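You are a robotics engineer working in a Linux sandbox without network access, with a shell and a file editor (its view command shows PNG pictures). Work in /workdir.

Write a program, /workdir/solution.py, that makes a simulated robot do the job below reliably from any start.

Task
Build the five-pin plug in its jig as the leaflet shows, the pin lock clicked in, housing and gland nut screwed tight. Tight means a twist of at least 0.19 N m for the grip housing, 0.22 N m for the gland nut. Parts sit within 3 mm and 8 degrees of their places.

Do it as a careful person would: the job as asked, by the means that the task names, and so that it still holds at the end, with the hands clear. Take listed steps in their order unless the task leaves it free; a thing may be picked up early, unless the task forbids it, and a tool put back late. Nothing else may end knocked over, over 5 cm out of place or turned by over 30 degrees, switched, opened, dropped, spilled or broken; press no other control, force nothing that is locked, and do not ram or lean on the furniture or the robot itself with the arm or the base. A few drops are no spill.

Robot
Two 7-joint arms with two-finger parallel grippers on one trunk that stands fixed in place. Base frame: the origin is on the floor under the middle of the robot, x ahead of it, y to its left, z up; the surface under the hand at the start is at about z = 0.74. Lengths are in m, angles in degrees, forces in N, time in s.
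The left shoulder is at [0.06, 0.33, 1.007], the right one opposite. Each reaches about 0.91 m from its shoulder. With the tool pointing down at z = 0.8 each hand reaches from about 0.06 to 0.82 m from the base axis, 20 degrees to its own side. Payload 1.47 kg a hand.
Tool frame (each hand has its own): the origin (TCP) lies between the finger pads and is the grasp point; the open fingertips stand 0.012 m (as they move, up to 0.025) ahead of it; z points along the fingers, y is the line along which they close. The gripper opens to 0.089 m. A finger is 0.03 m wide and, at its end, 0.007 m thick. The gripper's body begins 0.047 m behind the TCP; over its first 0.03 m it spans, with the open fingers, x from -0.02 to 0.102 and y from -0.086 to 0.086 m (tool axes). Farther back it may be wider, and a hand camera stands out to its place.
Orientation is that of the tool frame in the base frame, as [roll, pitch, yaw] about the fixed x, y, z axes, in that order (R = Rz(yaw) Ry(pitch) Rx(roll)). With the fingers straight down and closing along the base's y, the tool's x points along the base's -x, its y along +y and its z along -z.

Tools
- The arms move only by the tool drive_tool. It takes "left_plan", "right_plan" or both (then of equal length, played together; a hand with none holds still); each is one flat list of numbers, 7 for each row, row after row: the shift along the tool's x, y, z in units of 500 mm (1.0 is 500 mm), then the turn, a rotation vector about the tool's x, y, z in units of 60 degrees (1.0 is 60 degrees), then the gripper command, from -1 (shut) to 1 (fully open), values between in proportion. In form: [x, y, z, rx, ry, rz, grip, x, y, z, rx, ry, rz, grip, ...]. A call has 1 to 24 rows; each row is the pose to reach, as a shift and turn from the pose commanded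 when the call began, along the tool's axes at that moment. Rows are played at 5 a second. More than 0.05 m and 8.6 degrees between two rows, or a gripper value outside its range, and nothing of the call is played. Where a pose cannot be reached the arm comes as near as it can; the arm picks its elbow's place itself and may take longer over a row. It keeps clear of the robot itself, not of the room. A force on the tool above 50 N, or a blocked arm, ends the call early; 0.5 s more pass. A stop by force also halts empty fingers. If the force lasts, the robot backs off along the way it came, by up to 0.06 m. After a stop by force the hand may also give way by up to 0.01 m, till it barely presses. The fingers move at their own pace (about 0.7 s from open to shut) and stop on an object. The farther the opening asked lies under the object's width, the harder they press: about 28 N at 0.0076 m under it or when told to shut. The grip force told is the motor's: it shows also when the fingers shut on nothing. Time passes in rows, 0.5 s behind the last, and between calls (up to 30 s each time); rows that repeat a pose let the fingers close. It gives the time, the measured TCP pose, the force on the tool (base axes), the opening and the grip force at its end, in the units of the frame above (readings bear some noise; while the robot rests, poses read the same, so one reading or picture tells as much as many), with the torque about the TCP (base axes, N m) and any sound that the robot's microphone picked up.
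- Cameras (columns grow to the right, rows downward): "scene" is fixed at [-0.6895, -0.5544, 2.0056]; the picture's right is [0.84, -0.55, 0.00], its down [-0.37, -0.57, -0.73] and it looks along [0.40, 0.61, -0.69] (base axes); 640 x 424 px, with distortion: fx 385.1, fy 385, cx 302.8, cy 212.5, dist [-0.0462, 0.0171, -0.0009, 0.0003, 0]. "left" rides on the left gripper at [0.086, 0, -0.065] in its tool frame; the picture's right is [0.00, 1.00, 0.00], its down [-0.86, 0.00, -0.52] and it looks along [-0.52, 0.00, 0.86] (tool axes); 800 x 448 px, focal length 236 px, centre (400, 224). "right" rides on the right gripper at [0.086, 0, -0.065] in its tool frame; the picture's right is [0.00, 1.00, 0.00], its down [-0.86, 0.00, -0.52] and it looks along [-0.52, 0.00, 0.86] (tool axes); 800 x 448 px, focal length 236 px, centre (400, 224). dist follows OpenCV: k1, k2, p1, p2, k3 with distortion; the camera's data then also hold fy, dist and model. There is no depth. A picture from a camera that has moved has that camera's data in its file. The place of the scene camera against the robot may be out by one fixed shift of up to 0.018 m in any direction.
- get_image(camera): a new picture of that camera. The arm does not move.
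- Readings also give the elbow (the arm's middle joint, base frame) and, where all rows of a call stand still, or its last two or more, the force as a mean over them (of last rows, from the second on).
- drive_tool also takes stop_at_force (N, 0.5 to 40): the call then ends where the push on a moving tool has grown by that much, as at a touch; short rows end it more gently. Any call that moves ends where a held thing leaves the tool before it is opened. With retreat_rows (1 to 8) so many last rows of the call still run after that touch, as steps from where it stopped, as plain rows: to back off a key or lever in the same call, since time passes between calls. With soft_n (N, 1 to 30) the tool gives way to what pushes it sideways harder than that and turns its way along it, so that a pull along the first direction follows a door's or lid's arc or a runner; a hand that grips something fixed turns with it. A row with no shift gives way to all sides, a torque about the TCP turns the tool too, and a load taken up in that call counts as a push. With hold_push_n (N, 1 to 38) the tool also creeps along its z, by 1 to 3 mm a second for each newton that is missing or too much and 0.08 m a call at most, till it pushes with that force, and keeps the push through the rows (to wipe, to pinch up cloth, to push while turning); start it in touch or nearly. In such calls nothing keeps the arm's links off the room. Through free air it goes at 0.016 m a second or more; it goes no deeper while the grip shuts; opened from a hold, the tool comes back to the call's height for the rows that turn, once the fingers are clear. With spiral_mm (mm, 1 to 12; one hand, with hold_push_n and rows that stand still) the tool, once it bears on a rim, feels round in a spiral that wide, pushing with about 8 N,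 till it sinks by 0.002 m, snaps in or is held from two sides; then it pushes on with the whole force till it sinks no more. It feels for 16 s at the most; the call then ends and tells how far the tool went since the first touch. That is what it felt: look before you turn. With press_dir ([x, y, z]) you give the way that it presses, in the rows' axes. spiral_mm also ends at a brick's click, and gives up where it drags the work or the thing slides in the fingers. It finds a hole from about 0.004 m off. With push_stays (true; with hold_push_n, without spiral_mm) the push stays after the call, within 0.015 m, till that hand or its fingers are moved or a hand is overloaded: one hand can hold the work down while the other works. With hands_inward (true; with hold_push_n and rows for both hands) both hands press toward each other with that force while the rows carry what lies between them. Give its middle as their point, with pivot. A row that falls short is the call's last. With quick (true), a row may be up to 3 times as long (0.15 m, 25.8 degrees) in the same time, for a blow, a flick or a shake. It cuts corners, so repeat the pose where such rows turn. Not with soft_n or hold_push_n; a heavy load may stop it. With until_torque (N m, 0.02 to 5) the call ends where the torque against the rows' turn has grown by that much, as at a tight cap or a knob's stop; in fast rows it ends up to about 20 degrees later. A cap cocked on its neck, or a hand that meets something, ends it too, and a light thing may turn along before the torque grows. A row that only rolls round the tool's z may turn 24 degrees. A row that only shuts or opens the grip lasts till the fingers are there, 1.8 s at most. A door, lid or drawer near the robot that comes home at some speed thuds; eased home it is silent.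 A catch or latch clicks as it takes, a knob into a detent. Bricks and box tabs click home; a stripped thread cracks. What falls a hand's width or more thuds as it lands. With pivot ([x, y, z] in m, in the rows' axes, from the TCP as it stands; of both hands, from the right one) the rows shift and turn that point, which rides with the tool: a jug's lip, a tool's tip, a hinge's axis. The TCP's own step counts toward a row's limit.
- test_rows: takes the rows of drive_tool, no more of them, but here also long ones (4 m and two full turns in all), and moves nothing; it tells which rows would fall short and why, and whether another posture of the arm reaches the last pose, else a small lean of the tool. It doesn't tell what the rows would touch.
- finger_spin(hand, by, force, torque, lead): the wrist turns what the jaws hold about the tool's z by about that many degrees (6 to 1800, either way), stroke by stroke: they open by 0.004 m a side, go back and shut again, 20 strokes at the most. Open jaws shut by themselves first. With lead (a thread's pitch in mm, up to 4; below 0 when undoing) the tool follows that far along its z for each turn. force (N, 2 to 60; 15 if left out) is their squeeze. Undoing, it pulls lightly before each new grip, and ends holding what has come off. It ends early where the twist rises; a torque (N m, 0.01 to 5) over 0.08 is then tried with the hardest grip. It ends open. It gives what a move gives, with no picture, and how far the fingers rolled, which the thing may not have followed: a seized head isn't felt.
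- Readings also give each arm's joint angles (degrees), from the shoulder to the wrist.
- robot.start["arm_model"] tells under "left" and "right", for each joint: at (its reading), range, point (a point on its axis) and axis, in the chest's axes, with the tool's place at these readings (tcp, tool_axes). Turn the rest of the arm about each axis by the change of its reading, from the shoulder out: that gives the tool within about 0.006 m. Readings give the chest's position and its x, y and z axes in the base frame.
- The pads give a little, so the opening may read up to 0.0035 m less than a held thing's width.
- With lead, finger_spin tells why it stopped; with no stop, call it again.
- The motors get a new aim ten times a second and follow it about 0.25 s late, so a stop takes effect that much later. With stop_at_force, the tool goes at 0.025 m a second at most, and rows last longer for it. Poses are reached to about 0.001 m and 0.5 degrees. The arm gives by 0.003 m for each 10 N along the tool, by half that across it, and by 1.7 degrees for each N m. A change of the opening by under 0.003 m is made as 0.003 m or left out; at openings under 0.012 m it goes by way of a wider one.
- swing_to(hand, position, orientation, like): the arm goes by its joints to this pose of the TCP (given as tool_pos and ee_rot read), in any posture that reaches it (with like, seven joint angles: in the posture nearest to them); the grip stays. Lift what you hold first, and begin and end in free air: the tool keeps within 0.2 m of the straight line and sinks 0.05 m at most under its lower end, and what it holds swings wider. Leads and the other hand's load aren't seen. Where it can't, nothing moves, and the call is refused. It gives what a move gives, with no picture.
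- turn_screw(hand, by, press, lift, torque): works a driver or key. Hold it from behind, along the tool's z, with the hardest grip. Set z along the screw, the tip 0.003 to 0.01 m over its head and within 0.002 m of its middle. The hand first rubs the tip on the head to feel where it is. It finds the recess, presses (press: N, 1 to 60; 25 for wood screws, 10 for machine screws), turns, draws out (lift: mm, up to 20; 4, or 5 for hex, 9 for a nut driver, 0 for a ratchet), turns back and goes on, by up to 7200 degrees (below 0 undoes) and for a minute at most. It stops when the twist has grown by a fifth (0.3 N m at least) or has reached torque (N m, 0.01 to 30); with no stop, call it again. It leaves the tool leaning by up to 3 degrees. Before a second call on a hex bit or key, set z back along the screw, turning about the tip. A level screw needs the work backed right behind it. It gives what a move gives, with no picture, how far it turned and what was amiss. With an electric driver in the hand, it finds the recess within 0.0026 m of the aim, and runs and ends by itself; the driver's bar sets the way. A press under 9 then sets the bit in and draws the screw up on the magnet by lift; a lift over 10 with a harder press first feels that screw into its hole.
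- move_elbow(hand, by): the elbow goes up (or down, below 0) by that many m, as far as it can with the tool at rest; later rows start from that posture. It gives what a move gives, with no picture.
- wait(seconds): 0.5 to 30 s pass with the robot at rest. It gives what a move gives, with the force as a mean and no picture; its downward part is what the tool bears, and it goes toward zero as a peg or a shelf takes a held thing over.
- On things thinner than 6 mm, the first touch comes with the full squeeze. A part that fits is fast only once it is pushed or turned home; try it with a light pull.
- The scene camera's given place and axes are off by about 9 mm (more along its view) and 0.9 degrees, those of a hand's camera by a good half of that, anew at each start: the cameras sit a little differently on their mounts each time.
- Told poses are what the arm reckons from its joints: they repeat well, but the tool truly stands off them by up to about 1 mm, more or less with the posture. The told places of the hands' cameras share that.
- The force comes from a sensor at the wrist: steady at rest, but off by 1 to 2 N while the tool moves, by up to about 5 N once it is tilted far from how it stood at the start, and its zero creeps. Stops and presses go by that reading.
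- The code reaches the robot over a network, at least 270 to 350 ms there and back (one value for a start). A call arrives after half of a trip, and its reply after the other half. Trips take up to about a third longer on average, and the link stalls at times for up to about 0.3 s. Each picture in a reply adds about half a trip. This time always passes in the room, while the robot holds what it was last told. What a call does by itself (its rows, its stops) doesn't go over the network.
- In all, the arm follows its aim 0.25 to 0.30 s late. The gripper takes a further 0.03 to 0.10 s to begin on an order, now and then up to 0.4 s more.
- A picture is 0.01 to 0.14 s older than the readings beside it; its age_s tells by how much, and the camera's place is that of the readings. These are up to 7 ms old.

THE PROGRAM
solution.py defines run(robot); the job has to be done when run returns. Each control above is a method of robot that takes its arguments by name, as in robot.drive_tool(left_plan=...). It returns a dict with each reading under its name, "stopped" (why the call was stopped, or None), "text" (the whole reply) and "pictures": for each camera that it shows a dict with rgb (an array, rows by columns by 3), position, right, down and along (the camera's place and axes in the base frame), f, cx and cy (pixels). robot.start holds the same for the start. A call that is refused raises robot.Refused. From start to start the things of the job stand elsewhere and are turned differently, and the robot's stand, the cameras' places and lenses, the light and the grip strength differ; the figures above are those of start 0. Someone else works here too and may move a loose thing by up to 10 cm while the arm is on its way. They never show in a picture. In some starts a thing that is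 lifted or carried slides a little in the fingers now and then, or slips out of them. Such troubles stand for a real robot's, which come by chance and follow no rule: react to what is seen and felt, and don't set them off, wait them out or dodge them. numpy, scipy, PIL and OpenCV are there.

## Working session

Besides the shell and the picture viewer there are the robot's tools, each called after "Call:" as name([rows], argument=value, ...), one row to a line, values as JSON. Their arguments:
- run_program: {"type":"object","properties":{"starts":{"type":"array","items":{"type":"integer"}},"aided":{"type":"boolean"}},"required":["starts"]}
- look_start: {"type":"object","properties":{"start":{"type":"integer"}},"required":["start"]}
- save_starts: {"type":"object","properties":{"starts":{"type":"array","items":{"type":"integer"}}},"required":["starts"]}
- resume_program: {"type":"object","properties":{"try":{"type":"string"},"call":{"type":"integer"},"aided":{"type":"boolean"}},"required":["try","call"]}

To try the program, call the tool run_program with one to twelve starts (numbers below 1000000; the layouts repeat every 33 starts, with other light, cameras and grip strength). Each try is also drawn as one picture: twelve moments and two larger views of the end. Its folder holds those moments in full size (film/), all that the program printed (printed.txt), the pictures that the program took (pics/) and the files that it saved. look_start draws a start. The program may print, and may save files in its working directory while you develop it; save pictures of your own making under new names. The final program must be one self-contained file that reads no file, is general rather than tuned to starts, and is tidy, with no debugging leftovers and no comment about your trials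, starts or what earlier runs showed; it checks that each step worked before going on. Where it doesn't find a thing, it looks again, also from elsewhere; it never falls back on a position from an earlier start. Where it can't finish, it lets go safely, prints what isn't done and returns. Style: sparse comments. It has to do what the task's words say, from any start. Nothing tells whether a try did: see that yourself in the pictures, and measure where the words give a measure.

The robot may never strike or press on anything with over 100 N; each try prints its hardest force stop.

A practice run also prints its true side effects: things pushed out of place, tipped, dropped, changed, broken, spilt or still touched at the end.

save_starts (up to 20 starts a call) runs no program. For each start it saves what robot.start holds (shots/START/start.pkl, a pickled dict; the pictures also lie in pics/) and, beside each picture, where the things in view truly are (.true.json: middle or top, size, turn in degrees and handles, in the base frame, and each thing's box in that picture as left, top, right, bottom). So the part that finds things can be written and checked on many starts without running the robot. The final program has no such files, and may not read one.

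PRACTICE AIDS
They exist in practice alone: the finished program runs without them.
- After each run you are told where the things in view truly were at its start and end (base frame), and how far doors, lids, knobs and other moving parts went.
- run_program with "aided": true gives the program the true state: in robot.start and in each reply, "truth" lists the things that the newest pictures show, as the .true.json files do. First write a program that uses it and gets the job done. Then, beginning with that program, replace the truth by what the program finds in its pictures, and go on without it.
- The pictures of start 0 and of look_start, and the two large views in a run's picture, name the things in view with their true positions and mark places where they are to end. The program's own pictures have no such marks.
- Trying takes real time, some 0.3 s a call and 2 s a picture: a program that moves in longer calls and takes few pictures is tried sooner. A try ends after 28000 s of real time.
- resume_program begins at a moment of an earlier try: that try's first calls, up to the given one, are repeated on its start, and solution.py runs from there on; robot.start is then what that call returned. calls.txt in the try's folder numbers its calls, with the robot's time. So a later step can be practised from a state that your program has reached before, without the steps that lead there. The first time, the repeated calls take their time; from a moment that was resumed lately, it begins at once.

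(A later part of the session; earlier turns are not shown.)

```bash
cd /workdir; cat src/c_vision.py
```

```text
# ---------------------------------------------------------------- seeing

class View:
    """A hand camera's picture, with its colours scaled to the teal of the bench."""

    def __init__(self, arm, picture, tool, opening):
        self.arm, self.tool, self.opening = arm, tool, opening
        self.focal, self.centre = picture['f'], np.array([picture['cx'], picture['cy']]) - 0.5
        image = cv2.GaussianBlur(np.asarray(picture['rgb'], np.float32), (0, 0), 0.6) + 1
        r, g, b = image.transpose(2, 0, 1)
        teal = (g > 1.4 * r) & (b > 1.25 * r) & (b > 0.75 * g) & (b < 1.35 * g) & (g > 50)
        if teal.sum() > 5000:
            arm.gain = np.float32([60, 135, 130]) / np.median(image[teal], axis=0)
        self.image = image * arm.gain
        r, g, b = self.image.transpose(2, 0, 1)
        self.teal = (r < 0.6 * g) & (b > 0.78 * g)
        self.green = np.clip(1.2 - (np.maximum(r, 1.3 * b) + 5) / g, 0, 0.3) / 0.3
        red = (r > 1.3 * g) & (b > 0.62 * g)
        brass = (b < 0.72 * g) & ~red
        plain = ~(self.teal | red | brass)
        black = ((g < 42) & ~red) | (self.green > 0.9)
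        self.masks = {'red': [red], 'brass': [brass], 'white': [plain & (g > 100), plain & (g > 145)],
                      'dark': [black | (plain & (g < 95) & (r < 1.1 * g)), black | (plain & (g < 68) & (r < 1.1 * g))]}
        self.renew()

    def renew(self):
        self.camera, self.solids = self.tool @ self.arm.mount, {}
        hand = np.zeros(self.teal.shape, np.uint8)
        for low, high in finger_boxes(self.opening) + HAND_BOXES[:1]:
            corners = self.project(apply(self.tool, box_points(np.add(low, -1), np.add(high, 1), 500)))
            cv2.fillConvexPoly(hand, cv2.convexHull(corners.astype(np.int32)), 1)
        self.free = hand == 0

    def project(self, points):
        q = unapply(self.camera, points)
        return q[..., :2] / np.maximum(q[..., 2:], 5) * self.focal + self.centre

    def on_level(self, pixel, z):
        ray = self.camera[:3, :3] @ np.r_[(pixel - self.centre) / self.focal, 1]
        return self.camera[:3, 3] + ray * (z - self.camera[2, 3]) / min(ray[2], -0.05)

    def sample(self, mask, points):
        """What a mask says where these points appear; nothing outside the picture."""
        u, v = np.moveaxis(np.round(self.project(points)).astype(int), -1, 0)
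        inside = (u >= 3) & (u < mask.shape[1] - 3) & (v >= 3) & (v < mask.shape[0] - 3)
        return mask[v * inside, u * inside] * inside

    def patches(self, colour):
        """The masks of a colour, tidied and with their holes filled, each with its outlines."""
        if colour not in self.solids:
            self.solids[colour] = []
            for mask in self.masks[colour]:
                mask = (mask & self.free).astype(np.uint8)
                if colour != 'brass':
                    mask = cv2.morphologyEx(mask, cv2.MORPH_OPEN, np.ones((3, 3)))
                mask = cv2.morphologyEx(mask, cv2.MORPH_CLOSE, np.ones((3, 3)))
                outlines = cv2.findContours(mask, cv2.RETR_EXTERNAL, cv2.CHAIN_APPROX_NONE)[0]
                cv2.drawContours(mask, outlines, -1, 1, -1)
                self.solids[colour].append((mask > 0, outlines))
        return self.solids[colour]

    def silhouette(self, shape, pose):
        rings = self.project(apply(pose, shape.rings))
        low, high = rings.min((0, 1)), rings.max((0, 1))
        if max(high - low) > 400 or min(high) < 0 or (low > self.free.shape[::-1]).any():
            return None, None
        corner = low.astype(int) - 20
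        patch = np.zeros((high.astype(int) + 20 - corner)[::-1], np.uint8)
        rings = np.round((rings - corner) * 8).astype(np.int32)
        for i in range(len(rings) - 1):
            cv2.fillConvexPoly(patch, cv2.convexHull(rings[i:i + 2].reshape(-1, 2)), 1, shift=3)
        return patch, corner

    def hide(self, shape, pose):
        patch, corner = self.silhouette(shape, pose)
        if patch is not None:
            self.free &= ~window(cv2.dilate(patch, np.ones((7, 7))) > 0, -corner, self.free.shape)

    def overlap(self, shape, pose):
        """How well the outline meets a patch of the part's colour (0 to 1), or None if it is out of sight."""
        patch, corner = self.silhouette(shape, pose)
        if patch is None:
            return None
        body = (patch > 0) & window(self.free, corner, patch.shape)
        if body.sum() < 0.75 * patch.sum():
            return None
        near = cv2.distanceTransform(1 - patch, cv2.DIST_L2, 3) < 2 + 0.2 * np.sqrt(patch.sum())
        masks = [window(mask, corner, patch.shape) for mask, _ in self.patches(shape.colour)]
        return max((body & mask).sum() / (body | (mask & near)).sum() for mask in masks)

    def coloured(self, shape, pose, floor):
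        """The share of a part's near side, above floor, that shows its colour."""
        facing = unit(shape.skin[:, :2]) @ unit(unapply(pose, self.camera[:3, 3])[:2]) > 0.5
        points = apply(pose, shape.skin[facing] * [0.9, 0.9, 0.9] + 0.1 * shape.middle)
        points = points[self.sample(self.free, points) & (points[:, 2] > floor)]
        return self.sample(self.masks[shape.colour][0], points).sum() / max(len(points), 1)

    def banded(self, pose):
        """How green an upright pin is where the earth pin has its band."""
        band = apply(pose, np.outer(np.linspace(63, 72, 8), UP)) + 5.5 * heading(bearing(self.camera[:3, 3] - pose[:3, 3]))
        return self.sample(np.clip(self.image[..., 1] / self.image[..., 0] - 1.3, 0, 0.7), band).mean()

    def guesses(self, shape, near=None):
        """A resting pose for every patch that could be this part."""
        found = []
        for outline in itertools.chain(*(outlines for _, outlines in self.patches(shape.colour))):
            moments = cv2.moments(outline)
            area = moments['m00']
            for tilt in shape.rests if area > 25 else ():
                level = apply(shape.resting([0, 0], tilt), shape.middle)[2]
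                spot = self.on_level(np.array([moments['m10'], moments['m01']]) / area, level)
                if not on_bench(spot) or (near is not None and np.hypot(*(spot - near)[:2]) > 130):
                    continue
                patch, _ = self.silhouette(shape, shape.resting(spot, tilt))
                if patch is None or not 0.35 < area / patch.sum() < 2.2:
                    continue

                def match(toward):
                    pose = shape.resting(spot, tilt, toward)
                    patch, corner = self.silhouette(shape, pose)
                    if patch is not None:
                        pose[:3, 3] += spot - self.on_level(np.argwhere(patch).mean(0)[::-1] + corner, level)
                    return self.overlap(shape, pose) or 0, toward, pose

                best = max(map(match, range(0, 360, 20) if tilt % 180 else [0]), key=first)
                if tilt % 180 and best[0] > 0.3:
                    best = max(map(match, best[1] + np.arange(-12, 13, 4)), key=first)
                if best[0] > 0.45:
                    found.append(best[2])
        return found

    def measure(self, shape, pose, reach, floor):
        """Points of the part, each with the nearest strong edge in the picture: its pixel, normal and strength."""
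        points, along = shape.edges(unapply(pose, self.camera[:3, 3]), keyed=tilt_of(pose) < 20)
        keep = self.sample(self.free, apply(pose, points)) & (apply(pose, points)[:, 2] > floor)
        points, along = points[keep], along[keep]
        if len(points) == 0:
            return points, points[:, :2], points[:, :2], points[:, 0]
        pixels = self.project(apply(pose, points))
        tangent = unit(self.project(apply(pose, points + 0.1 * along)) - pixels)
        normal = tangent[:, ::-1] * [-1, 1]
        steps = np.arange(-reach - 1, reach + 1.01, 0.5)
        lines = pixels[:, None] + steps[:, None] * normal[:, None]
        profile = sum(cv2.remap(self.image, (lines + k * tangent[:, None]).astype(np.float32), None, cv2.INTER_CUBIC)
                      for k in (-1, 0, 1)) / 3
        slope = np.linalg.norm(profile[:, 2:] - profile[:, :-2], axis=2)
        before, here, after, steps = slope[:, :-2], slope[:, 1:-1], slope[:, 2:], steps[2:-2]
        score = here * ((here >= after) & (here > before)) * np.exp(-0.5 * (steps / reach) ** 2)
        best = np.arange(len(points)), score.argmax(1)
        offset = steps[best[1]] + 0.25 * (before - after)[best] / np.minimum((before - 2 * here + after)[best], -1e-3)
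        strength = here[best] * (score[best] > 0)
        return points, pixels + np.clip(offset, -reach, reach)[:, None] * normal, normal, strength


def first(row):
    return row[0]


def second(row):
    return row[1]


def window(mask, corner, size):
    out = np.zeros(size, bool)
    (u, v), (u0, v0) = corner, np.maximum(corner, 0)
    part = mask[v0:max(v + size[0], 0), u0:max(u + size[1], 0)]
    out[v0 - v:v0 - v + part.shape[0], u0 - u:u0 - u + part.shape[1]] = part
    return out


def on_bench(point):
    return 220 < point[0] < 1000 and abs(point[1]) < 750


def locate(views, shape, near=None):
    """Resting poses of a part with their scores over all views, the best first."""
    ranked = []
    for pose in itertools.chain(*(view.guesses(shape, near) for view in views)):
        scores = sorted((s for s in (view.overlap(shape, pose) for view in views) if s is not None), reverse=True)
        ranked.append((0.5 * np.mean(scores) + 0.5 * np.mean(scores[:3]) - 0.1 / len(scores), pose))
    return sorted(ranked, key=first, reverse=True)


def tumbled(views, shape, centre, span):
    """Poses in any attitude, within span of a point, in which a part best fills patches of its colour in all views."""
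    random = np.random.default_rng(0)
    masks = [np.float32(view.patches(shape.colour)[0][0]) for view in views]
    maps = [cv2.GaussianBlur(mask, (0, 0), 1.5) - 0.8 * cv2.GaussianBlur(mask, (0, 0), 7) for mask in masks]

    def score(x):
        points = (shape.skin - shape.middle) @ Rotation.from_rotvec(x[:, 3:]).as_matrix().transpose(0, 2, 1) + x[:, None, :3]
        return sum(view.sample(reward, points).mean(1) for view, reward in zip(views, maps))

    swarm = np.c_[centre + span * random.uniform(-1, 1, (12000, 3)), Rotation.random(12000, random).as_rotvec()]
    for count, scale in zip(np.geomspace(150, 25, 16).astype(int), np.geomspace(1, 0.1, 16)):
        steps = scale * random.normal(size=(20, 6)) * [6, 6, 6, 0.3, 0.3, 0.3]
        tries = swarm[np.argsort(-score(swarm))[:count], None] + steps - steps[0]
        swarm = tries[np.arange(count), score(tries.reshape(-1, 6)).reshape(count, -1).argmax(1)]
    found = []
    for x in swarm:
        pose = frame(Rotation.from_rotvec(x[3:]).as_matrix(), x[:3])
        if all(abs(pose[:3, 2] @ other[:3, 2]) < 0.96 for other in found):
            found += [pose @ frame(turn(x=flip)) @ frame(origin=-shape.middle) for flip in (0, 180)]
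    return found[:12]


ON_TABLE = (10, 10, 0.7, 0.5, 0.5, 10)
AFLOAT = (10, 10, 10, 1, 1, 10)


def fit(views, shape, pose, spread=ON_TABLE, reaches=(4, 3, 2, 1.5), axes=np.eye(3), floor=0, pivot=None):
    """Moves a pose till its edges meet those in the pictures; gives it with the share of edges met.

    spread is how far it may be off along and about the axes; edges below floor are left out.
    """
    start, pivot = pose, apply(pose, shape.middle) if pivot is None else pivot
    prior, change = np.diag(1 / np.array(spread, float) ** 2), np.zeros(6)
    for reach in reaches:
        edges = [view.measure(shape, pose, reach, floor) for view in views]
        for step in range(4):
            matrix, pull, met = prior.copy(), prior @ change, []
            for view, (points, pixels, normal, strength) in zip(views, edges):
                world = apply(pose, points)
                q = unapply(view.camera, world)
                error = ((view.project(world) - pixels) * normal).sum(1)
                slope = np.c_[normal, -(normal * q[:, :2]).sum(1) / q[:, 2]] * view.focal / q[:, 2:]
                lever = slope @ view.camera[:3, :3].T
                rows = np.hstack([lever @ axes, np.radians(np.cross(world - pivot, lever)) @ axes])
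                scale = max(0.35, reach / (3 + step))
                weight = np.clip(strength / 8 - 0.4, 0, 1) / (1 + (error / scale) ** 2) * 300 / max(len(points), 60)
                matrix += rows.T @ (rows * weight[:, None])
                pull += rows.T @ (error * weight)
                met.append((strength > 4) & (abs(error) < 0.8))
            change -= np.linalg.solve(matrix, pull)
            spin = turn(*axes @ change[3:])
            pose = frame(spin, pivot - spin @ pivot + axes @ change[:3]) @ start
    met = np.concatenate(met)
    return pose, met.mean() if len(met) > 15 else 0.0


def solve_mount(told, sights, jig):
    """The camera's mount and the jig's pose that agree best with the sights: pairs of a view and the jig as it shows it."""
    pairs = [(view.tool, np.linalg.inv(view.camera) @ seen) for view, seen in sights]

    def poses(x):
        return told @ frame(turn(*x[3:6]), x[:3]), frame(turn(z=x[9]) @ jig[:3, :3], jig[:3, 3] + x[6:9])

    def errors(x):
        mount, place = poses(x)
        rows = [x[:6] / [4, 4, 8, 0.6, 0.6, 0.6], [(place[2, 3] - TABLE) / 0.7]]
        for tool, seen in pairs:
            pose, doubt = tool @ mount @ seen, 0.5 * max(1, np.linalg.norm(seen[:3, 3]) / 200) ** 2
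            rows.append((apply(pose, 25 * UP) - apply(place, 25 * UP)) / doubt)
            rows.append(rotation_of(pose[:3, :3] @ place[:3, :3].T) / [1, 1, 0.4] / doubt)
        return np.concatenate(rows)

    return poses(least_squares(errors, np.zeros(10), loss='soft_l1', f_scale=2).x)


def onto_brass(views, poses, span):
    """The level shift that lays upright pins best on the brass in the pictures, and how much of them it covers."""
    ticks = np.arange(-span, span + 0.1, 0.5)
    shifts = np.stack(np.meshgrid(ticks, ticks, [0]), -1).reshape(-1, 1, 3)
    points = np.vstack([apply(pose, np.outer(np.linspace(42, 74, 9), UP)) for pose in poses])
    cover = np.mean([view.sample(cv2.GaussianBlur(np.float32(view.masks['brass'][0] | (view.green > 0.5)), (0, 0), 2.5),
                                 points + shifts).mean(1) for view in views], axis=0)
    return shifts[cover.argmax(), 0], cover.max()


def key_turned(views, pose, height):
    """The pose turned about its axis so that x points at the green ring, and how green that is."""
    angles = np.arange(0, 360, 2.0)
    rings = apply(pose, 15 * heading(angles)[:, None] + circle(7.2, height, 20))
    share = sum(view.sample(view.green, rings).mean(1) for view in views) / len(views)
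    return pose @ frame(turn(z=bearing((share ** 4) @ heading(angles)))), share.max()


class BenchMap:
    """Where the bare teal top shows, seen from above."""
    CELL = 4.0

    def __init__(self, views):
        x, y = np.meshgrid(np.arange(220, 1060, self.CELL), np.arange(-760, 760, self.CELL), indexing='ij')
        self.grid = np.stack([x, y, np.full_like(x, TABLE)], -1)
        seen = sum(view.sample(view.free, self.grid).astype(float) for view in views)
        bare = sum(view.sample(view.free & view.teal, self.grid).astype(float) for view in views)
        self.bare = np.minimum(2 * bare / np.maximum(seen, 1), 1).astype(np.float32)
        self.seen = seen > 0

    def footprint(self, depth, width, open_back=False):
        """The pose of the best covered rectangle with bare top around it, and how well it stands out."""
        half = int(max(depth, width) / 2 / self.CELL) + 10
        offsets = np.stack(np.mgrid[-half:half + 1, -half:half + 1], -1) * self.CELL
        found = []
        for angle in np.arange(-30, 31, 1.5):
            x, y = np.moveaxis(offsets @ turn(z=angle)[:2, :2], -1, 0)
            out = np.maximum(abs(x) - depth / 2, abs(y) - width / 2)
            inside, rim = (out <= 0) & (out > -24), (out > 0) & (out < 14)
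            if open_back:
                rim &= x < depth / 2
            score = cv2.filter2D(self.bare, -1, (rim / rim.sum() - inside / inside.sum()).astype(np.float32))
            best = np.unravel_index(score.argmax(), score.shape)
            found.append((score[best], frame(turn(z=angle), self.grid[best])))
        return max(found, key=first)[::-1]
```

```bash
cd /workdir; cat src/d_arm.py src/e_plan.py
```

```text
# ---------------------------------------------------------------- moving

class Link:
    """The robot and its latest readings."""

    def __init__(self, robot):
        self.robot, self.state, self.snapped = robot, robot.start, False

    def call(self, control, **arguments):
        try:
            reply = getattr(self.robot, control)(**arguments)
        except self.robot.Refused as refusal:
            raise Trouble(f'{control} was refused: {refusal}')
        if 'left_tool_pos' in reply:
            self.state = reply
        self.snapped |= 'snap' in (reply.get('heard') or '')
        return reply


class Arm:
    STRETCH = 644.0

    def __init__(self, link, side):
        self.link, self.side, self.sign = link, side, 1 if side == 'left' else -1
        start = link.robot.start
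        self.shoulder = 1000 * (np.array(start['chest position']) + start['arm_model'][side]['point'][0])
        self.told_mount = frame(turn(y=-31.15) @ turn(z=90), (86, 0, -64.1))
        self.mount, self.offsets, self.gain = self.told_mount, [], np.ones(3, np.float32)
        self.asked, self.load, self.parked = 88.7, None, False
        self.aim = self.pose

    def read(self, name):
        return np.array(self.link.state[f'{self.side}_{name}'], float)

    @property
    def opening(self):
        return 1000 * float(self.read('width'))

    @property
    def pose(self):
        return frame(Rotation.from_euler('xyz', self.read('ee_rot'), degrees=True).as_matrix(), 1000 * self.read('tool_pos'))

    @property
    def way(self):
        pose = self.pose
        yaw, roll, pitch = Rotation.from_matrix(pose[:3, :3] @ tool_axes(0.0).T).as_euler('ZXY', degrees=True)
        way = ways_at(pose[:3, 3], yaw, -pitch, roll if abs(roll) > 2 else 0)
        way[3] += 360 * np.round((self.sign * self.read('joint angles')[6] - self.posture(way)[3]) / 360)
        return way

    def posture(self, ways):
        """With the elbow up: the shoulder-to-wrist distance and the angles of the three wrist joints."""
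        axes = axes_of(ways)
        x, z = axes[..., 0], axes[..., 2]
        flange = ways[..., :3] - 247 * z - self.shoulder
        forearm = unit(flange)
        for _ in range(5):
            out = unit(forearm - (forearm * z).sum(-1, keepdims=True) * z)
            wrist = flange - 76 * out
            stretch = np.linalg.norm(wrist, axis=-1)
            inner = np.arccos(np.clip((stretch ** 2 + 351.2 ** 2 - 297.7 ** 2) / (702.4 * stretch), -1, 1))
            rise = (np.arcsin(wrist[..., 2] / stretch) - inner - np.radians(12.75))[..., None]
            forearm = np.cos(rise) * heading(bearing(wrist)) + np.sin(rise) * UP
        twist = np.degrees(np.arccos(np.clip((unit(np.cross(forearm, z)) * heading(bearing(wrist) + 90)).sum(-1), -1, 1)))
        bend = np.degrees(np.arccos(np.clip((forearm * z).sum(-1), -1, 1)))
        roll = np.degrees(np.arctan2((np.cross(x, out) * z).sum(-1), (x * out).sum(-1)))
        plain = ways[..., 3] - bearing(wrist) + 180
        return stretch, twist, bend, plain + wrap(roll - plain)

    def unwound(self, ways):
        """The same poses, with the yaw at which the last joint is within half a turn."""
        return ways - ways_at((0, 0, 0), 360 * np.round(self.posture(ways)[3] / 360))

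    def strain(self, ways):
        """Grows toward 1 as the arm nears one of its limits."""
        stretch, twist, bend, roll = self.posture(ways)
        return np.max([1 + (stretch - self.STRETCH) / 25, 1 + (twist - 115) / 40, 1 + (20 - bend) / 15, 1 + (bend - 140) / 30,
                       1 + (abs(roll) - 167) / 20, 1 + (260 - stretch) / 50, 0 * roll], axis=0)

    def body(self):
        points = hand_points(self.opening)
        return points if self.load is None else np.vstack([points, apply(self.load[1], self.load[0].shape.skin)])

    def reckon(self, slack):
        """Keeps the pose from which rows count (the last one asked for) in line with the readings."""
        pose = self.pose
        swing, shift = rotation_of(self.aim[:3, :3] @ pose[:3, :3].T), self.aim[:3, 3] - pose[:3, 3]
        if abs(shift).max() > 4 or abs(swing).max() > 2:
            slack = 0
        self.aim = frame(turn(*np.clip(swing, -slack / 2, slack / 2)) @ pose[:3, :3], pose[:3, 3] + np.clip(shift, -slack, slack))

    def drive(self, poses, **options):
        """Plays rows; true if a touch ended them as asked."""
        rows = []
        for step in np.linalg.inv(self.aim) @ poses:
            rows += [*step[:3, 3] / 500, *rotation_of(step[:3, :3]) / 60, self.asked / 44.35 - 1]
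        reason = self.link.call('drive_tool', **{self.side + '_plan': list(map(float, rows))}, **options)['stopped'] or ''
        line, self.aim = unit(poses[-1][:3, 3] - self.aim[:3, 3]), poses[-1].copy()
        if reason:
            self.aim[:3, 3] += line * (line @ (self.pose[:3, 3] - self.aim[:3, 3]))
        self.reckon(4)
        if self.load is not None and ('left the tool' in reason or not self.holds()):
            part = self.load[0]
            self.release(self.opening + 10)
            raise Trouble(f'the {part.name} slipped out of the fingers')
        if reason and 'asked' not in reason and 'left the tool' not in reason:
            raise Trouble(f'the {self.side} hand was stopped: {reason}')
        return 'asked' in reason

    def stay(self, count, **options):
        return self.drive([self.aim] * count, **options)

    def holds(self):
        return self.opening > 5 and self.read('grip_force') > 1.5

    def grip(self, opening):
        self.asked = float(np.clip(opening, 0, 88.7))
        self.stay(2)

    def release(self, opening):
        self.load = None
        self.grip(opening)

    def line(self, goal, step=35):
        ways = between(self.way, goal, step, 7.5)
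        for part in np.array_split(ways, (len(ways) - 1) // 20 + 1):
            self.drive([tool_frame(way) for way in part])
            self.reckon(0.7)
            if self.miss(part[-1]) > 30:
                raise Trouble(f'the {self.side} arm does not reach its goal')

    def miss(self, goal):
        error = self.way - goal
        return max(abs(error[:3]).max(), 1.5 * abs(wrap(error[3:])).max())

    def go(self, goal, within=2.0, step=35):
        """A straight move, corrected till the tool is there."""
        for attempt in range(4):
            if self.miss(goal) < within and (attempt or within > 1):
                return
            self.line(goal, step)
        if self.miss(goal) > within + 1.5:
            raise Trouble(f'the {self.side} arm does not reach its goal')

    def withdraw(self, distance):
        way = self.way
        self.line(way - distance * ways_at(axes_of(way)[:, 2]), 15)

    def spin(self, angle, lead, torque):
        """Screws what stands between the jaws; true if it took the torque."""
        reason = self.link.call('finger_spin', hand=self.side, by=angle, lead=lead, torque=torque)['stopped'] or ''
        self.asked = self.opening
        self.reckon(0)
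        return 'torque asked for' in reason

    def feel(self, goal, force, step=3.0):
        """A slow straight move that ends at a touch; true if there was one."""
        start = self.way
        ways = between(np.where(abs(goal - start) < 1, goal, start), goal, step, 3)
        return any(self.drive([tool_frame(way) for way in part], stop_at_force=force)
                   for part in np.array_split(ways, (len(ways) - 1) // 22 + 1))

    def waypoints(self, start, goal, many):
        """Poses above and behind the two ends; if many, also beside them."""
        nodes, top = [start, goal], max(start[2], goal[2])
        for end in (start, goal):
            heights = [top + lift for lift in (-40, 0, 30, 65, 110, 170)] + [end[2] + lift for lift in (15, 40, 80) if many]
            inward = bearing(self.shoulder - end[:3])
            moves = [(0, 0), (70, 0), (170, 0)] + list(itertools.product((60, 140), (-90, -50, 50, 90))) * many
            for z, (back, swing) in itertools.product(heights, moves):
                place = np.r_[end[:2], z] + back * heading(inward + swing)
                nodes += [ways_at(place, *end[3:])] + [ways_at(place, end[3])] * int(abs(end[4:]).max() > 12)
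        return np.array(nodes)

    def route(self, goal, bench, many=False):
        """The shortest clear path to the goal by way of some waypoints."""
        start, body = self.way, self.body()
        nodes = self.waypoints(start, goal, many)
        gaps, heights = bench.clearance(nodes, body)
        margin, headroom = min(12, gaps[:2].min() - 1), min(20, heights[:2].min() - 1)
        strains = self.strain(nodes)
        usable = np.flatnonzero((gaps > margin) & (heights > headroom) & (strains <= 1))
        lengths = np.linalg.norm((nodes[:, None] - nodes) * [1, 1, 1, 0.6, 0.6, 0.6], axis=-1)

        def clear(a, b):
            ways = between(nodes[a], nodes[b], 10, 5)
            if self.strain(ways).max() > max(1.1, strains[a] + 0.05):
                return False
            gap, height = bench.clearance(ways, body)
            away = np.minimum(*(np.hypot(*(ways - end)[:, :2].T) for end in (start, goal)))
            wanted = np.minimum(margin + away / 3, 12), np.minimum(headroom + away, 20 if self.load else 80)
            return (gap > wanted[0]).all() and (height > wanted[1]).all()

        queue, done = [(0.0, 0.0, [0])], set()
        while queue:
            _, cost, path = heapq.heappop(queue)
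            here = path[-1]
            if here in done or (len(path) > 1 and not clear(*path[-2:])):
                continue
            if here == 1:
                return nodes[path[1:]]
            done.add(here)
            for other in set(usable) - done:
                total = cost + lengths[here, other] + 25
                heapq.heappush(queue, (total + lengths[other, 1], total, path + [other]))
        if not many:
            return self.route(goal, bench, True)
        raise Trouble(f'no clear path for the {self.side} hand')

    def travel(self, goal, bench, within=2.0):
        self.parked = False
        for way in self.route(goal, bench):
            self.go(way, 5.0)
        self.go(goal, within)

    def park(self, bench=None):
        """Out to the side, with the elbow up and the wrist unwound."""
        if self.parked:
            return
        way = self.unwound(ways_at((360, 580 * self.sign, 1050), 180 + 40 * self.sign))
        if bench is not None:
            self.travel(way, bench, 5.0)
        if bench is None or abs(self.read('joint angles')[[2, 4]]).max() > 25:
            self.link.call('swing_to', hand=self.side, position=list(way[:3] / 1000), orientation=[180, 0, 40 * self.sign],
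                           like=[-40, 0, 0, 110, 0, 70, 0])
            self.reckon(0)
        self.parked = True

    def look(self):
        """A picture; the camera's told place gives the tool's pose more finely than the readings do."""
        picture = self.link.call('get_image', camera=self.side)['pictures'][self.side]
        axes = Rotation.from_matrix(np.array([picture['right'], picture['down'], picture['along']]).T).as_matrix()
        tool = frame(axes, 1000 * np.array(picture['position'])) @ np.linalg.inv(self.told_mount)
        self.offsets.append(self.pose[:3, 3] - tool[:3, 3])
        tool[:3, 3] += np.median(self.offsets[:12], axis=0)
        return View(self, picture, tool, self.opening)


# ---------------------------------------------------------------- choosing poses

YAWS = np.arange(0, 360, 10.0)
HOVER = 45.0


class Grasp:
    """A way at which an arm takes a part; taken is the point of the part's axis between the pads."""

    def __init__(self, arm, way, width, taken, cost):
        self.arm, self.way, self.width, self.taken, self.cost = arm, way, width, taken, cost


def opening_for(width):
    return min(width + (10 if width < 20 else 14), 88.7)


class Goal:
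    """Where a part's foot is to go. With a key its x (if lying, its axis) has to point that way; lift is the room needed above."""

    def __init__(self, foot, key=None, tilt=0.0, lift=25.0, pitch_limit=72.0):
        self.foot, self.key, self.tilt, self.lift, self.pitch_limit = foot, key, tilt, lift, pitch_limit

    def ways(self, held, yaws=YAWS):
        """The ways that bring a part, held like this, to the goal."""
        upright, ways = np.degrees(np.arctan2(-held[0, 2], -held[2, 2])), []
        for pitch in {wrap(upright - self.tilt), wrap(upright + self.tilt)}:
            if self.key is not None:
                yaws = [self.key - bearing(tool_axes(0, pitch) @ held[:3, 2 if self.tilt else 0])]
            ways.append(ways_at(self.foot - tool_axes(yaws, pitch) @ held[:3, 3], yaws, pitch))
        return np.vstack(ways)

    def way_near(self, held, near):
        way = min(self.ways(held, [near[3]]), key=lambda way: abs(wrap(way[4] - near[4])))
        way[3] = near[3] + wrap(way[3] - near[3])
        return way


def rate(arm, ways, body, bench, lifts, skip=None, least=2.5):
    """A cost for coming down to each way from above; infinite where reach or room is wanting."""
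    strain = np.max([arm.strain(raised(ways, lift)) for lift in lifts], axis=0)
    cost = np.where(strain <= 1, 8 * strain ** 2 + 0.01 * abs(arm.posture(ways)[3]), np.inf)
    gap = np.full(len(ways), 20.0)
    for lift in lifts:
        alive = np.flatnonzero(np.isfinite(cost) & (gap > least))
        gap[alive] = np.minimum(gap[alive], bench.clearance(raised(ways[alive], lift), body, skip)[0])
    lowest = (axes_of(ways)[:, 2] @ body.T - 10 * (body[:, 2] < -42)).min(1) + ways[:, 2] - TABLE
    return np.where((gap > least) & (lowest > 0), cost + 0.08 * (20 - gap) ** 2, np.inf)


def grasp_ways(shape, pose, zone, low):
    """The ways at which the pads take enough of a zone without reaching below low, with a cost for each, and its width."""
    axis, lying = pose[:3, 2], 8 < tilt_of(pose) < 170
    heights = np.linspace(max(zone[0], low + 1), zone[1], 30)
    width, length = 2 * shape.radius_at(heights).max(), np.ptp(heights)
    choices = YAWS, np.arange(-45, 46, 5), [0], [0]
    if lying:
        choices = bearing(axis) + np.array([0, 180]), np.arange(-70, 71, 5), (0, 8, -8, 16, -16, 25, -25), (0, 7, 14, -12)
    yaws, pitches, rolls, slides = combinations(*choices)
    axes, up, tip = tool_axes(yaws, pitches, rolls), -tool_axes(yaws, 0, rolls)[..., 2], fingertip(width)
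    places = apply(pose, np.outer(heights.mean() + slides, UP)) - axes[..., 2] * (tip - min(length / 2, 13))
    corners = axes @ combinations((-15, 15), (-width / 2 - 14, width / 2 + 14), [tip])
    places += np.maximum(low - (places - pose[:3, 3]) @ axis - (axis @ corners).min(1), 0)[:, None] * axis
    places += up / up[:, 2:] * np.maximum(TABLE + 2 - places[:, 2] - corners[:, 2].min(1), 0)[:, None]
    core = (apply(pose, np.outer(heights, UP)) - places[:, None]) @ axes
    taken = ((abs(core[..., 0]) < 15) & (core[..., 2] < tip)).mean(1) * length
    usable = taken > 4
    for lift, gap in ((0, 2.5), (10, 4), (20, 4), (32, 4)):
        x, y, z = np.moveaxis((apply(pose, shape.skin) - (places + lift * up)[:, None]) @ axes, -1, 0)
        usable &= ~(((abs(x) < 17) & (z < tip + 1) & (abs(y) > width / 2 + gap)) | ((abs(x) < 24) & (z < -38))).any(1)
    if shape is SHELL and tilt_of(pose) < 20:
        usable &= abs(axes[..., 1] @ pose[:3, 0]) < 0.75
    cost = np.maximum(10 - taken, 0) + 0.1 * abs(pitches) + 1.0 * abs(rolls) + 0.8 * abs(slides)
    cost += 0 if lying else 0.5 * np.maximum(abs(pitches) - 30, 0)
    order = [i for i in np.argsort(cost) if usable[i]]
    return ways_at(places, yaws, pitches, rolls)[order], cost[order], width


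def choose_grasp(arms, bench, part, pose, goal, final=False):
    """The best grasp with which some hand can take a part and bring it to the goal (final: in the plug), or None."""
    shape, best = part.shape, Grasp(None, None, None, None, np.inf)
    low = shape.low if final else -99 if goal.tilt else 2
    for zone in [shape.zone] + ([] if final else shape.other_zones):
        all_ways, fitness, width = grasp_ways(shape, pose, zone, low)
        fitness, known = fitness + 15 * (zone != shape.zone), {}
        for start, arm in itertools.product(range(0, len(fitness), 120), arms):
            if fitness[start] >= best.cost:
                break
            ways = arm.unwound(all_ways[start:start + 120])
            costs = fitness[start:start + 120] + rate(arm, ways, hand_points(opening_for(width)), bench, (0, 20, HOVER), part)
            for cost, way in sorted(zip(costs, ways), key=first):
                if cost >= best.cost:
                    break
                held = np.linalg.inv(tool_frame(way)) @ pose
                kind = arm, *np.round(held[[0, 2], 2], 1), *way[3 if goal.key is not None else 4:]
                if kind not in known:
                    there, more = choose_place(arm, bench, part, held, width, goal)
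                    known[kind] = more + (1.0 if final else 0.1) * abs(there[4])
                if cost + known[kind] < best.cost:
                    best = Grasp(arm, way, width, UP * np.mean(zone), cost + known[kind])
    return best if best.arm else None


def choose_place(arm, bench, part, held, width, goal):
    ways = arm.unwound(goal.ways(held))
    costs, alive = np.full(len(ways), np.inf), abs(ways[:, 4]) <= goal.pitch_limit
    costs[alive] = rate(arm, ways[alive], hand_points(width + 12), bench, (0, goal.lift), part, least=0.5)
    costs += 0.01 * abs(ways[:, 3] - arm.way[3]) if arm.load else 0
    return ways[costs.argmin()], costs.min()


def viewpoint(arm, bench, point, yaws, skip=None, pitch=0.0, distance=90.0):
    """A way from which the camera has a clear, close view of a point, as near as can be to one of the yaws."""
    all_yaws, pitches = combinations(YAWS, (-20, -10, 0, 10, 20, 30))
    aim = np.array([8, 0, distance])
    ways = arm.unwound(ways_at(point - tool_axes(all_yaws, pitches) @ aim, all_yaws, pitches))
    sight = np.linspace(arm.mount[:3, 3], aim, 12)[:-2]
    costs = rate(arm, ways, np.vstack([hand_points(arm.opening), sight]), bench, (0,), skip, least=8)
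    costs += 0.3 * abs(wrap(all_yaws[:, None] - yaws)).min(1) + 0.3 * abs(pitches - pitch)
    costs += 0.02 * abs(ways[:, 3] - arm.way[3]) + 0.02 * abs(ways[:, 3] - np.mean(yaws))
    if not np.isfinite(costs.min()):
        raise Trouble(f'the {arm.side} hand has no place to look from')
    return ways[costs.argmin()]


def choose_push(arms, bench, part):
    """A hand and two ways between which its shut fingers sweep a part toward the open, or None."""
    skin = apply(bench.things[part], part.shape.skin)
    best, body, middle = (np.inf, None), hand_points(0), skin.mean(0)
    yaws, pitches, sides, backs = combinations((0, 90, 180, 270), (0, 8, -8, 20, -20), (0, 9, -9, 14, -14), (21, 36))
    for angle in np.arange(0, 360, 15.0):
        ahead = heading(angle)
        room = np.array([bench.gaps(skin + shift * ahead, part) for shift in (0, 12, 25, 50)]).clip(max=30)
        gain = room[-1].mean() - room[0].mean()
        if gain < 2 or room.min() < min(room[0].min(), 0) - 3:
            continue
        places = middle + np.outer(((skin - middle) @ ahead).min() - backs, ahead) + np.outer(sides, heading(angle + 90))
        axes = tool_axes(angle + yaws, pitches)
        places[:, 2] = TABLE + 2 + 15 * abs(axes[:, 2, 0])
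        for arm in arms:
            starts = arm.unwound(ways_at(places - fingertip(0) * axes[..., 2], angle + yaws, pitches))
            stroke = ways_at(np.outer(backs + 35, ahead))
            costs = rate(arm, starts, body, bench, (0, 20, HOVER), least=1.5) + 0.2 * (abs(pitches) + abs(sides) + backs) - 4 * gain
            for share in (0.35, 0.7, 1):
                costs += rate(arm, starts + share * stroke, body, bench, (0,), part, least=1.5) / 3
            i = costs.argmin()
            best = min(best, (costs[i], (arm, starts[i], starts[i] + stroke[i])), key=first)
    return best[1]


def search_pattern(step):
    """Rounds of offsets along the tool's level x and y and about z, the likeliest first."""
    near = [(0, 0, 0), (1, 0, 0), (-1, 0, 0), (0, 1, 0), (0, -1, 0)]
    far = [(0, 0, 0)] + [(*(0.6 + 0.45 * i ** 0.5) * heading(137.5 * i)[:2], (2, -2, 0)[i % 3]) for i in range(14)]
    return [np.array(offsets) * [step, step, 1] for offsets in (near, far[:8], far[:1] + far[8:])]
```

```bash
cd /workdir; sed -n 1,300p src/f_job.py
```

```text
# ---------------------------------------------------------------- the job

SEAT = TABLE + 12
JIG_TOP = TABLE + 34
PIN_TOPS = SEAT + 82
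NECK = SEAT + 155
TWIST = 0.35
SURVEY = ((440, 360), (620, 360), (620, 100), (440, 100))
WIDER_SURVEY = ((340, 200), (500, 560), (690, 480), (700, 230), (520, -40))


class Part:
    """A part and its seat: a spot on a base part or the jig, and the height of its foot above all, on the rim and home.

    step: the spacing of tries; key: its turn against the base, if that matters; hidden: up to where it is covered;
    slack: how far above home it counts as in.
    """

    def __init__(self, shape, base, spot, clear, entry, home, step, key=None, hidden=0, slack=5):
        self.shape, self.base, self.spot, self.step, self.key, self.hidden = shape, base, spot, step, key, hidden
        self.name, self.is_pin = shape.name, shape in (PIN, EARTH)
        self.clear, self.entry, self.home, self.slack = clear, entry, home, slack
        self.lowest = max(home, PIN_TOPS + 3 - shape.low) if self.is_pin else home

    def seated(self, base):
        return frame(turn(z=bearing(base[:3, 0]) + (self.key or 0)), np.r_[apply(base, self.spot)[:2], self.home])

    def goal(self, base, z):
        pose = self.seated(base)
        key = None if self.key is None else bearing(pose[:3, 0])
        return Goal(np.r_[pose[:2, 3], z], key, lift=self.clear + 8 - z, pitch_limit=62)


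FRONT_SHELL = Part(SHELL, None, 12 * UP, JIG_TOP, JIG_TOP, SEAT, 1.4, key=180, hidden=JIG_TOP + 2)
PINS = [Part(shape, FRONT_SHELL, hole + 58 * UP, PIN_TOPS, SEAT + 58, PIN_TOPS - shape.height, 1.8, hidden=SEAT + 69)
        for shape, hole in zip((EARTH, PIN, PIN, PIN, PIN), PIN_CIRCLE)]
PIN_LOCK = Part(LOCK, FRONT_SHELL, 60 * UP, PIN_TOPS, PIN_TOPS, SEAT + 62, 0.9, key=0, hidden=SEAT + 66, slack=4)
GRIP_HOUSING = Part(HOUSING, FRONT_SHELL, 60 * UP, SEAT + 101, SEAT + 68, SEAT + 58, 1.4)
CORD_SEAL = Part(SEAL, GRIP_HOUSING, 105 * UP, NECK, NECK, NECK - 10, 1.1, hidden=NECK + 1)
CLAMP_RING = Part(RING, GRIP_HOUSING, 105 * UP, NECK + 11, NECK + 11, NECK, 0.9)
GLAND_NUT = Part(NUT, GRIP_HOUSING, 105 * UP, NECK + 14, NECK + 14, NECK - 4, 1.2, slack=10)
LOOSE = (FRONT_SHELL, PIN_LOCK, GRIP_HOUSING, CORD_SEAL, CLAMP_RING, GLAND_NUT)


class Job:
    def __init__(self, robot):
        self.link = Link(robot)
        self.arms = [Arm(self.link, side) for side in ('left', 'right')]
        self.bench = self.map = None
        self.placed, self.slots, self.set_down, self.misses = {}, {}, set(), []

    def use(self, arm):
        for other in self.arms:
            if other is not arm:
                other.park(self.bench)
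        return arm

    def nearest(self, point):
        return min(self.arms, key=lambda arm: np.hypot(*(point - arm.shoulder)[:2]) + arm.sign)

    @property
    def main(self):
        return self.nearest(self.bench.jig[:3, 3])

    # ---- finding things

    def survey(self, stops=SURVEY):
        views = []
        for arm in sorted(self.arms, key=lambda arm: arm.parked):
            self.use(arm).parked = False
            arm.grip(88.7)
            for x, y in stops:
                way = arm.unwound(ways_at((x, y * arm.sign, 1030), 180, -25))
                if self.bench is None:
                    arm.go(way, 5.0)
                else:
                    arm.travel(way, self.bench, 5.0)
                views.append(arm.look())
            if self.bench is None:
                arm.go(arm.unwound(ways_at((440, 400 * arm.sign, 1050), 180)), 5.0)
        return views

    def chart(self, views):
        self.map = BenchMap(views)
        (jig, a), (rack, b), (leaflet, c) = (self.map.footprint(110, 130), self.map.footprint(38, 196),
                                             self.map.footprint(50, 420, open_back=True))
        if min(a, b, c) < 0.5:
            raise Trouble('the jig, the pin rack or the leaflet was not found')
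        self.bench = Bench(jig, rack, leaflet @ frame(origin=(-27, 0, 0)))
        self.bench.things.update({pin: rack @ frame(origin=(0, 30 * slot - 60, 6)) for slot, pin in enumerate(PINS)})

    def calibrate(self, arm, far_views):
        """Solves for the camera's true mount and the jig's place, as this arm reckons it."""
        self.use(arm)
        jig, sights = self.bench.jig, []
        azimuth = bearing(jig[:3, 3] - arm.shoulder)
        for roll, pitch, distance in ((-30, 20, 110), (-105, 0, 90), (-180, -20, 110), (-180, 0, 150), (-255, 0, 90), (-330, 0, 100)):
            way = viewpoint(arm, self.bench, jig[:3, 3] + 34 * UP, [azimuth + roll], pitch=pitch, distance=distance)
            arm.travel(way, self.bench, 5.0)
            view = arm.look()
            starts = [jig] + [frame(jig[:3, :3], pose[:3, 3]) for _, pose in locate([view], JIG, jig[:3, 3])[:2]]
            sights.append((view, *max((fit([view], JIG, start, AFLOAT, (8, 6, 4, 3, 2)) for start in starts), key=second)))
        for _ in range(2):
            views, good = [sight[0] for sight in sights], [(view, seen) for view, seen, share in sights if share > 0.5]
            if len(good) < 4:
                raise Trouble(f'the {arm.side} camera could not be calibrated on the jig')
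            arm.mount, arm.jig = solve_mount(arm.told_mount, good, jig)
            for view in views + far_views:
                view.renew()
            sights = [(view, *fit([view], JIG, arm.jig, AFLOAT)) for view in views[:6] + far_views]

    def get_ready(self):
        self.bench = None
        for arm in sorted(self.arms, key=lambda arm: -arm.sign * arm.pose[1, 3]):
            arm.park()
        views = self.survey()
        self.chart(views)
        for arm in self.arms[::-1]:
            self.calibrate(arm, [view for view in views if view.arm is arm])
        self.chart(views)
        self.bench.jig = frame(self.main.jig[:3, :3], np.mean([arm.jig[:3, 3] for arm in self.arms], axis=0))
        for part in LOOSE:
            self.note(views, part)

    def look_round(self, arm, point, yaws=(-70, 70), skip=None):
        self.use(arm).grip(70)
        views = []
        for yaw in bearing(point - arm.shoulder) + 180 + np.array(yaws):
            arm.travel(viewpoint(arm, self.bench, point, [yaw], skip, distance=75), self.bench, 5.0)
            views.append(arm.look())
        return views

    def sort_pins(self):
        """Finds each pin in the rack and tells the earth pin by its green band."""
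        rack = self.bench.rack[:3, 3]
        views = self.look_round(self.nearest(rack), rack + 75 * UP, (-150, -60))
        shift = frame(origin=onto_brass(views, [self.bench.things[pin] for pin in PINS], 14)[0])
        found = []
        for pin in PINS:
            pose = shift @ self.bench.things[pin]
            step, cover = onto_brass(views, [pose], 4)
            pose[:3, 3] += step
            found.append((np.mean([view.banded(pose) for view in views]), cover, pose))
        earth = max(found, key=first)
        if min(map(second, found)) < 0.75 or earth[0] < 0.15:
            raise Trouble('the five pins were not made out in the rack')
        self.slots = dict(zip(PINS, [row[2] for row in sorted(found, key=lambda row: row is not earth)]))
        self.bench.rack = shift @ self.bench.rack
        self.bench.things.update(self.slots)

    def candidates(self, views, part, near=None):
        """Likely poses of a loose part, leaving out the places of other things."""
        return [(score, pose) for score, pose in locate(views, part.shape, near)
                if score > 0.45 and self.bench.gaps(apply(pose, part.shape.middle[None]), part)[0] > 0]

    def note(self, views, part):
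        """Notes the likeliest place of a loose part; true if there is one."""
        def merit(row):
            score, pose = row
            misses = sum(other is part and np.linalg.norm(place - pose[:3, 3]) < 20 for other, place in self.misses)
            return score + 0.06 * (abs(tilt_of(pose) - part.shape.rests[0]) < 1) - 0.15 * misses

        found = self.candidates(views, part)
        if found:
            self.bench.things[part] = max(found, key=merit)[1]
        return bool(found)

    def search(self, part):
        """Looks for a part on the plug, in the rack and all over the bench."""
        if self.on_plug(part):
            return
        if part.is_pin:
            top = apply(self.slots[part], 70 * UP)
            if onto_brass(self.look_round(self.nearest(top), top, (-150, -60)), [self.slots[part]], 3)[1] > 0.8:
                self.bench.things[part] = self.slots[part]
                return
        views = []
        for stops in (SURVEY, WIDER_SURVEY):
            views += self.survey(stops)
            self.map = BenchMap(views)
            for other in LOOSE:
                if other is not part and other not in self.placed:
                    self.note(views, other)
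            if self.note(views, part):
                return
        raise Trouble(f'the {part.name} was not found')

    def on_plug(self, part):
        """Looks at a seat from two sides and notes its part as placed or as caught on the rim; false if it is not there."""
        shape, arm = part.shape, self.main
        home = part.seated(self.base_of(arm, part))
        lifts = np.arange(0, 1 if part.is_pin else part.entry - part.home + 3, 4)
        self.bench.things[part] = frame(origin=UP * lifts[-1]) @ home
        views = self.look_round(arm, apply(home, UP * (shape.height - 5)), skip=part)
        del self.bench.things[part]

        def judged(start, spread, reaches=(6, 4, 3, 2, 1.5), bonus=0.0):
            pose, share = fit(views, shape, start, spread, reaches, floor=part.hidden)
            shown = share > 0.33 and min(view.coloured(shape, pose, part.hidden) for view in views) > 0.7
            return shown * (share + bonus), pose

        results = [judged(home, (1, 1, 1, 0.5, 0.5, 3), (3, 2, 1.5), 0.1)]
        results += [judged(frame(origin=UP * lift) @ home, (3, 3, 3, 4, 4, 5)) for lift in lifts]
        if not part.is_pin and max(map(first, results)) < 0.62:
            starts = tumbled(views, shape, np.r_[home[:2, 3], part.entry + shape.radius], np.array([55, 55, 30]))
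            results += [judged(start, (4, 4, 4, 8, 8, 8), bonus=-0.05) for start in starts]
        score, pose = max(results, key=first)
        if score:
            self.bench.things[part] = pose
            if np.linalg.norm((pose - home)[:3, 3] * [0.5, 0.5, 1]) < part.slack and (part.is_pin or tilt_of(pose) < 5):
                self.settle(part, pose, arm)
        return score > 0

    def racked(self, part):
        return part.is_pin and tilt_of(self.bench.things[part]) < 20

    def inspect(self, view, part):
        """Finds a loose part anew in a close view, or forgets its place; true if it is where it was thought to be."""
        shape, believed = part.shape, self.bench.things[part]
        if self.racked(part):
            found, pose = onto_brass([view], [believed], 3)[1] > 0.7, believed
        else:
            results = []
            for start in [believed] + [pose for _, pose in self.candidates([view], part, believed[:3, 3])[:5]]:
                pose, share = fit([view], shape, start)
                if shape.holes and tilt_of(pose) < 20:
                    pose, green = key_turned([view], pose, shape.holes[0][1])
                    pose, share = fit([view], shape, pose)
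                    share *= min(1, green / 0.15)
                results.append((share + (view.overlap(shape, pose) or 0) + 0.05 * (pose[:3, 2] @ believed[:3, 2] > 0.98), pose))
            score, pose = max(results, key=first)
            found = score > 1.05
        self.bench.things[part] = pose
        if not found:
            del self.bench.things[part]
            self.misses.append((part, believed[:3, 3]))
        return found and np.linalg.norm(pose[:3, 3] - believed[:3, 3]) < 15 and pose[:3, 2] @ believed[:3, 2] > 0.94

    # ---- taking and putting down

    def free_spots(self, near):
        """Bare places on the bench that the arms reach with ease, the handiest first."""
        spots = self.map.grid[::5, ::5].reshape(-1, 3)
        room = cv2.distanceTransform((self.map.bare > 0.9).astype(np.uint8), cv2.DIST_L2, 5)[::5, ::5].ravel() * self.map.CELL
        for part, pose in self.bench.things.items():
            room = np.minimum(room, part.shape.distance(unapply(pose, spots)))
        ways = ways_at(spots + 50 * UP, -180)
        cost = np.hypot(*(spots - near)[:, :2].T) + 8 * np.maximum(95 - room, 0) + 3 * np.maximum(430 - spots[:, 0], 0)
        cost += sum(3 * np.maximum(arm.posture(ways)[0] - 540, 0) for arm in (self.main, self.nearest(near)))
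        chosen = []
        for spot in spots[np.argsort(cost + 1e4 * (room < 50))[:300]]:
            if all(np.linalg.norm(spot - other) > 70 for other in chosen):
                chosen.append(spot)
        return chosen[:3]

    def resting_goals(self, shape, near, tilts):
        """Goals on the bench, each with the pose it leads to; a lying part is turned in several ways."""
        spots = self.free_spots(near)
        for tilt, spot, swing in itertools.product(tilts, spots, (70, -70, 110, -110, 0)):
            toward = bearing(self.nearest(spot).shoulder - spot) + swing
            if tilt % 180 or not swing:
                pose = shape.resting(spot, tilt, toward)
                yield Goal(pose[:3, 3], toward if tilt % 180 else None, tilt), pose

    def direct_grasp(self, part, pose, arms):
        if tilt_of(pose) < 20 or part.is_pin:
            return choose_grasp(arms, self.bench, part, pose, part.goal(self.base_of(arms[0], part), part.lowest), final=True)

    def plan(self, part, arms, aside):
        """A grasp and where to put the part down (None if it goes straight into the plug), or None."""
        pose = self.bench.things[part]
        direct = None if aside else self.direct_grasp(part, pose, arms)
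        if direct and (direct.cost < 45 or part in self.set_down or part.is_pin):
            return direct, None
        tilts = sorted(part.shape.rests + (() if part.is_pin else part.shape.leans))
        tilts = [tilt for tilt in tilts if tilt == 0 or (tilt < 180 and tilt_of(pose) > 20)]
        best = np.inf, direct and (direct, None)
        for goal, rest in self.resting_goals(part.shape, pose[:3, 3], tilts):
            grasp = choose_grasp(arms, self.bench, part, pose, goal)
            if grasp:
                after = 0 if aside or goal.tilt < 45 else self.cost_of_raising(part, rest)
                best = min(best, (after, (grasp, goal)), key=first)
                if after < 25:
                    break
        return best[1]

    def cost_of_raising(self, part, pose):
        if part.is_pin:
            return 0 if self.direct_grasp(part, pose, self.arms) else np.inf
        grasp = choose_grasp(self.arms, self.bench, part, pose, Goal(np.r_[apply(pose, part.shape.middle)[:2], TABLE]))
        return grasp.cost if grasp else np.inf

    def pick(self, part, grasp, aside):
        """Takes a part; gives the arm and where to put it down, or None if the part is not where it was."""
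        shape, things, racked = part.shape, self.bench.things, self.racked(part)
        arm, point = self.use(grasp.arm), apply(things[part], grasp.taken)
        arm.grip(max(opening_for(grasp.width), 60))
        arm.travel(viewpoint(arm, self.bench, point, grasp.way[3] + np.array([-70, 70]), part, distance=100), self.bench, 5.0)
```

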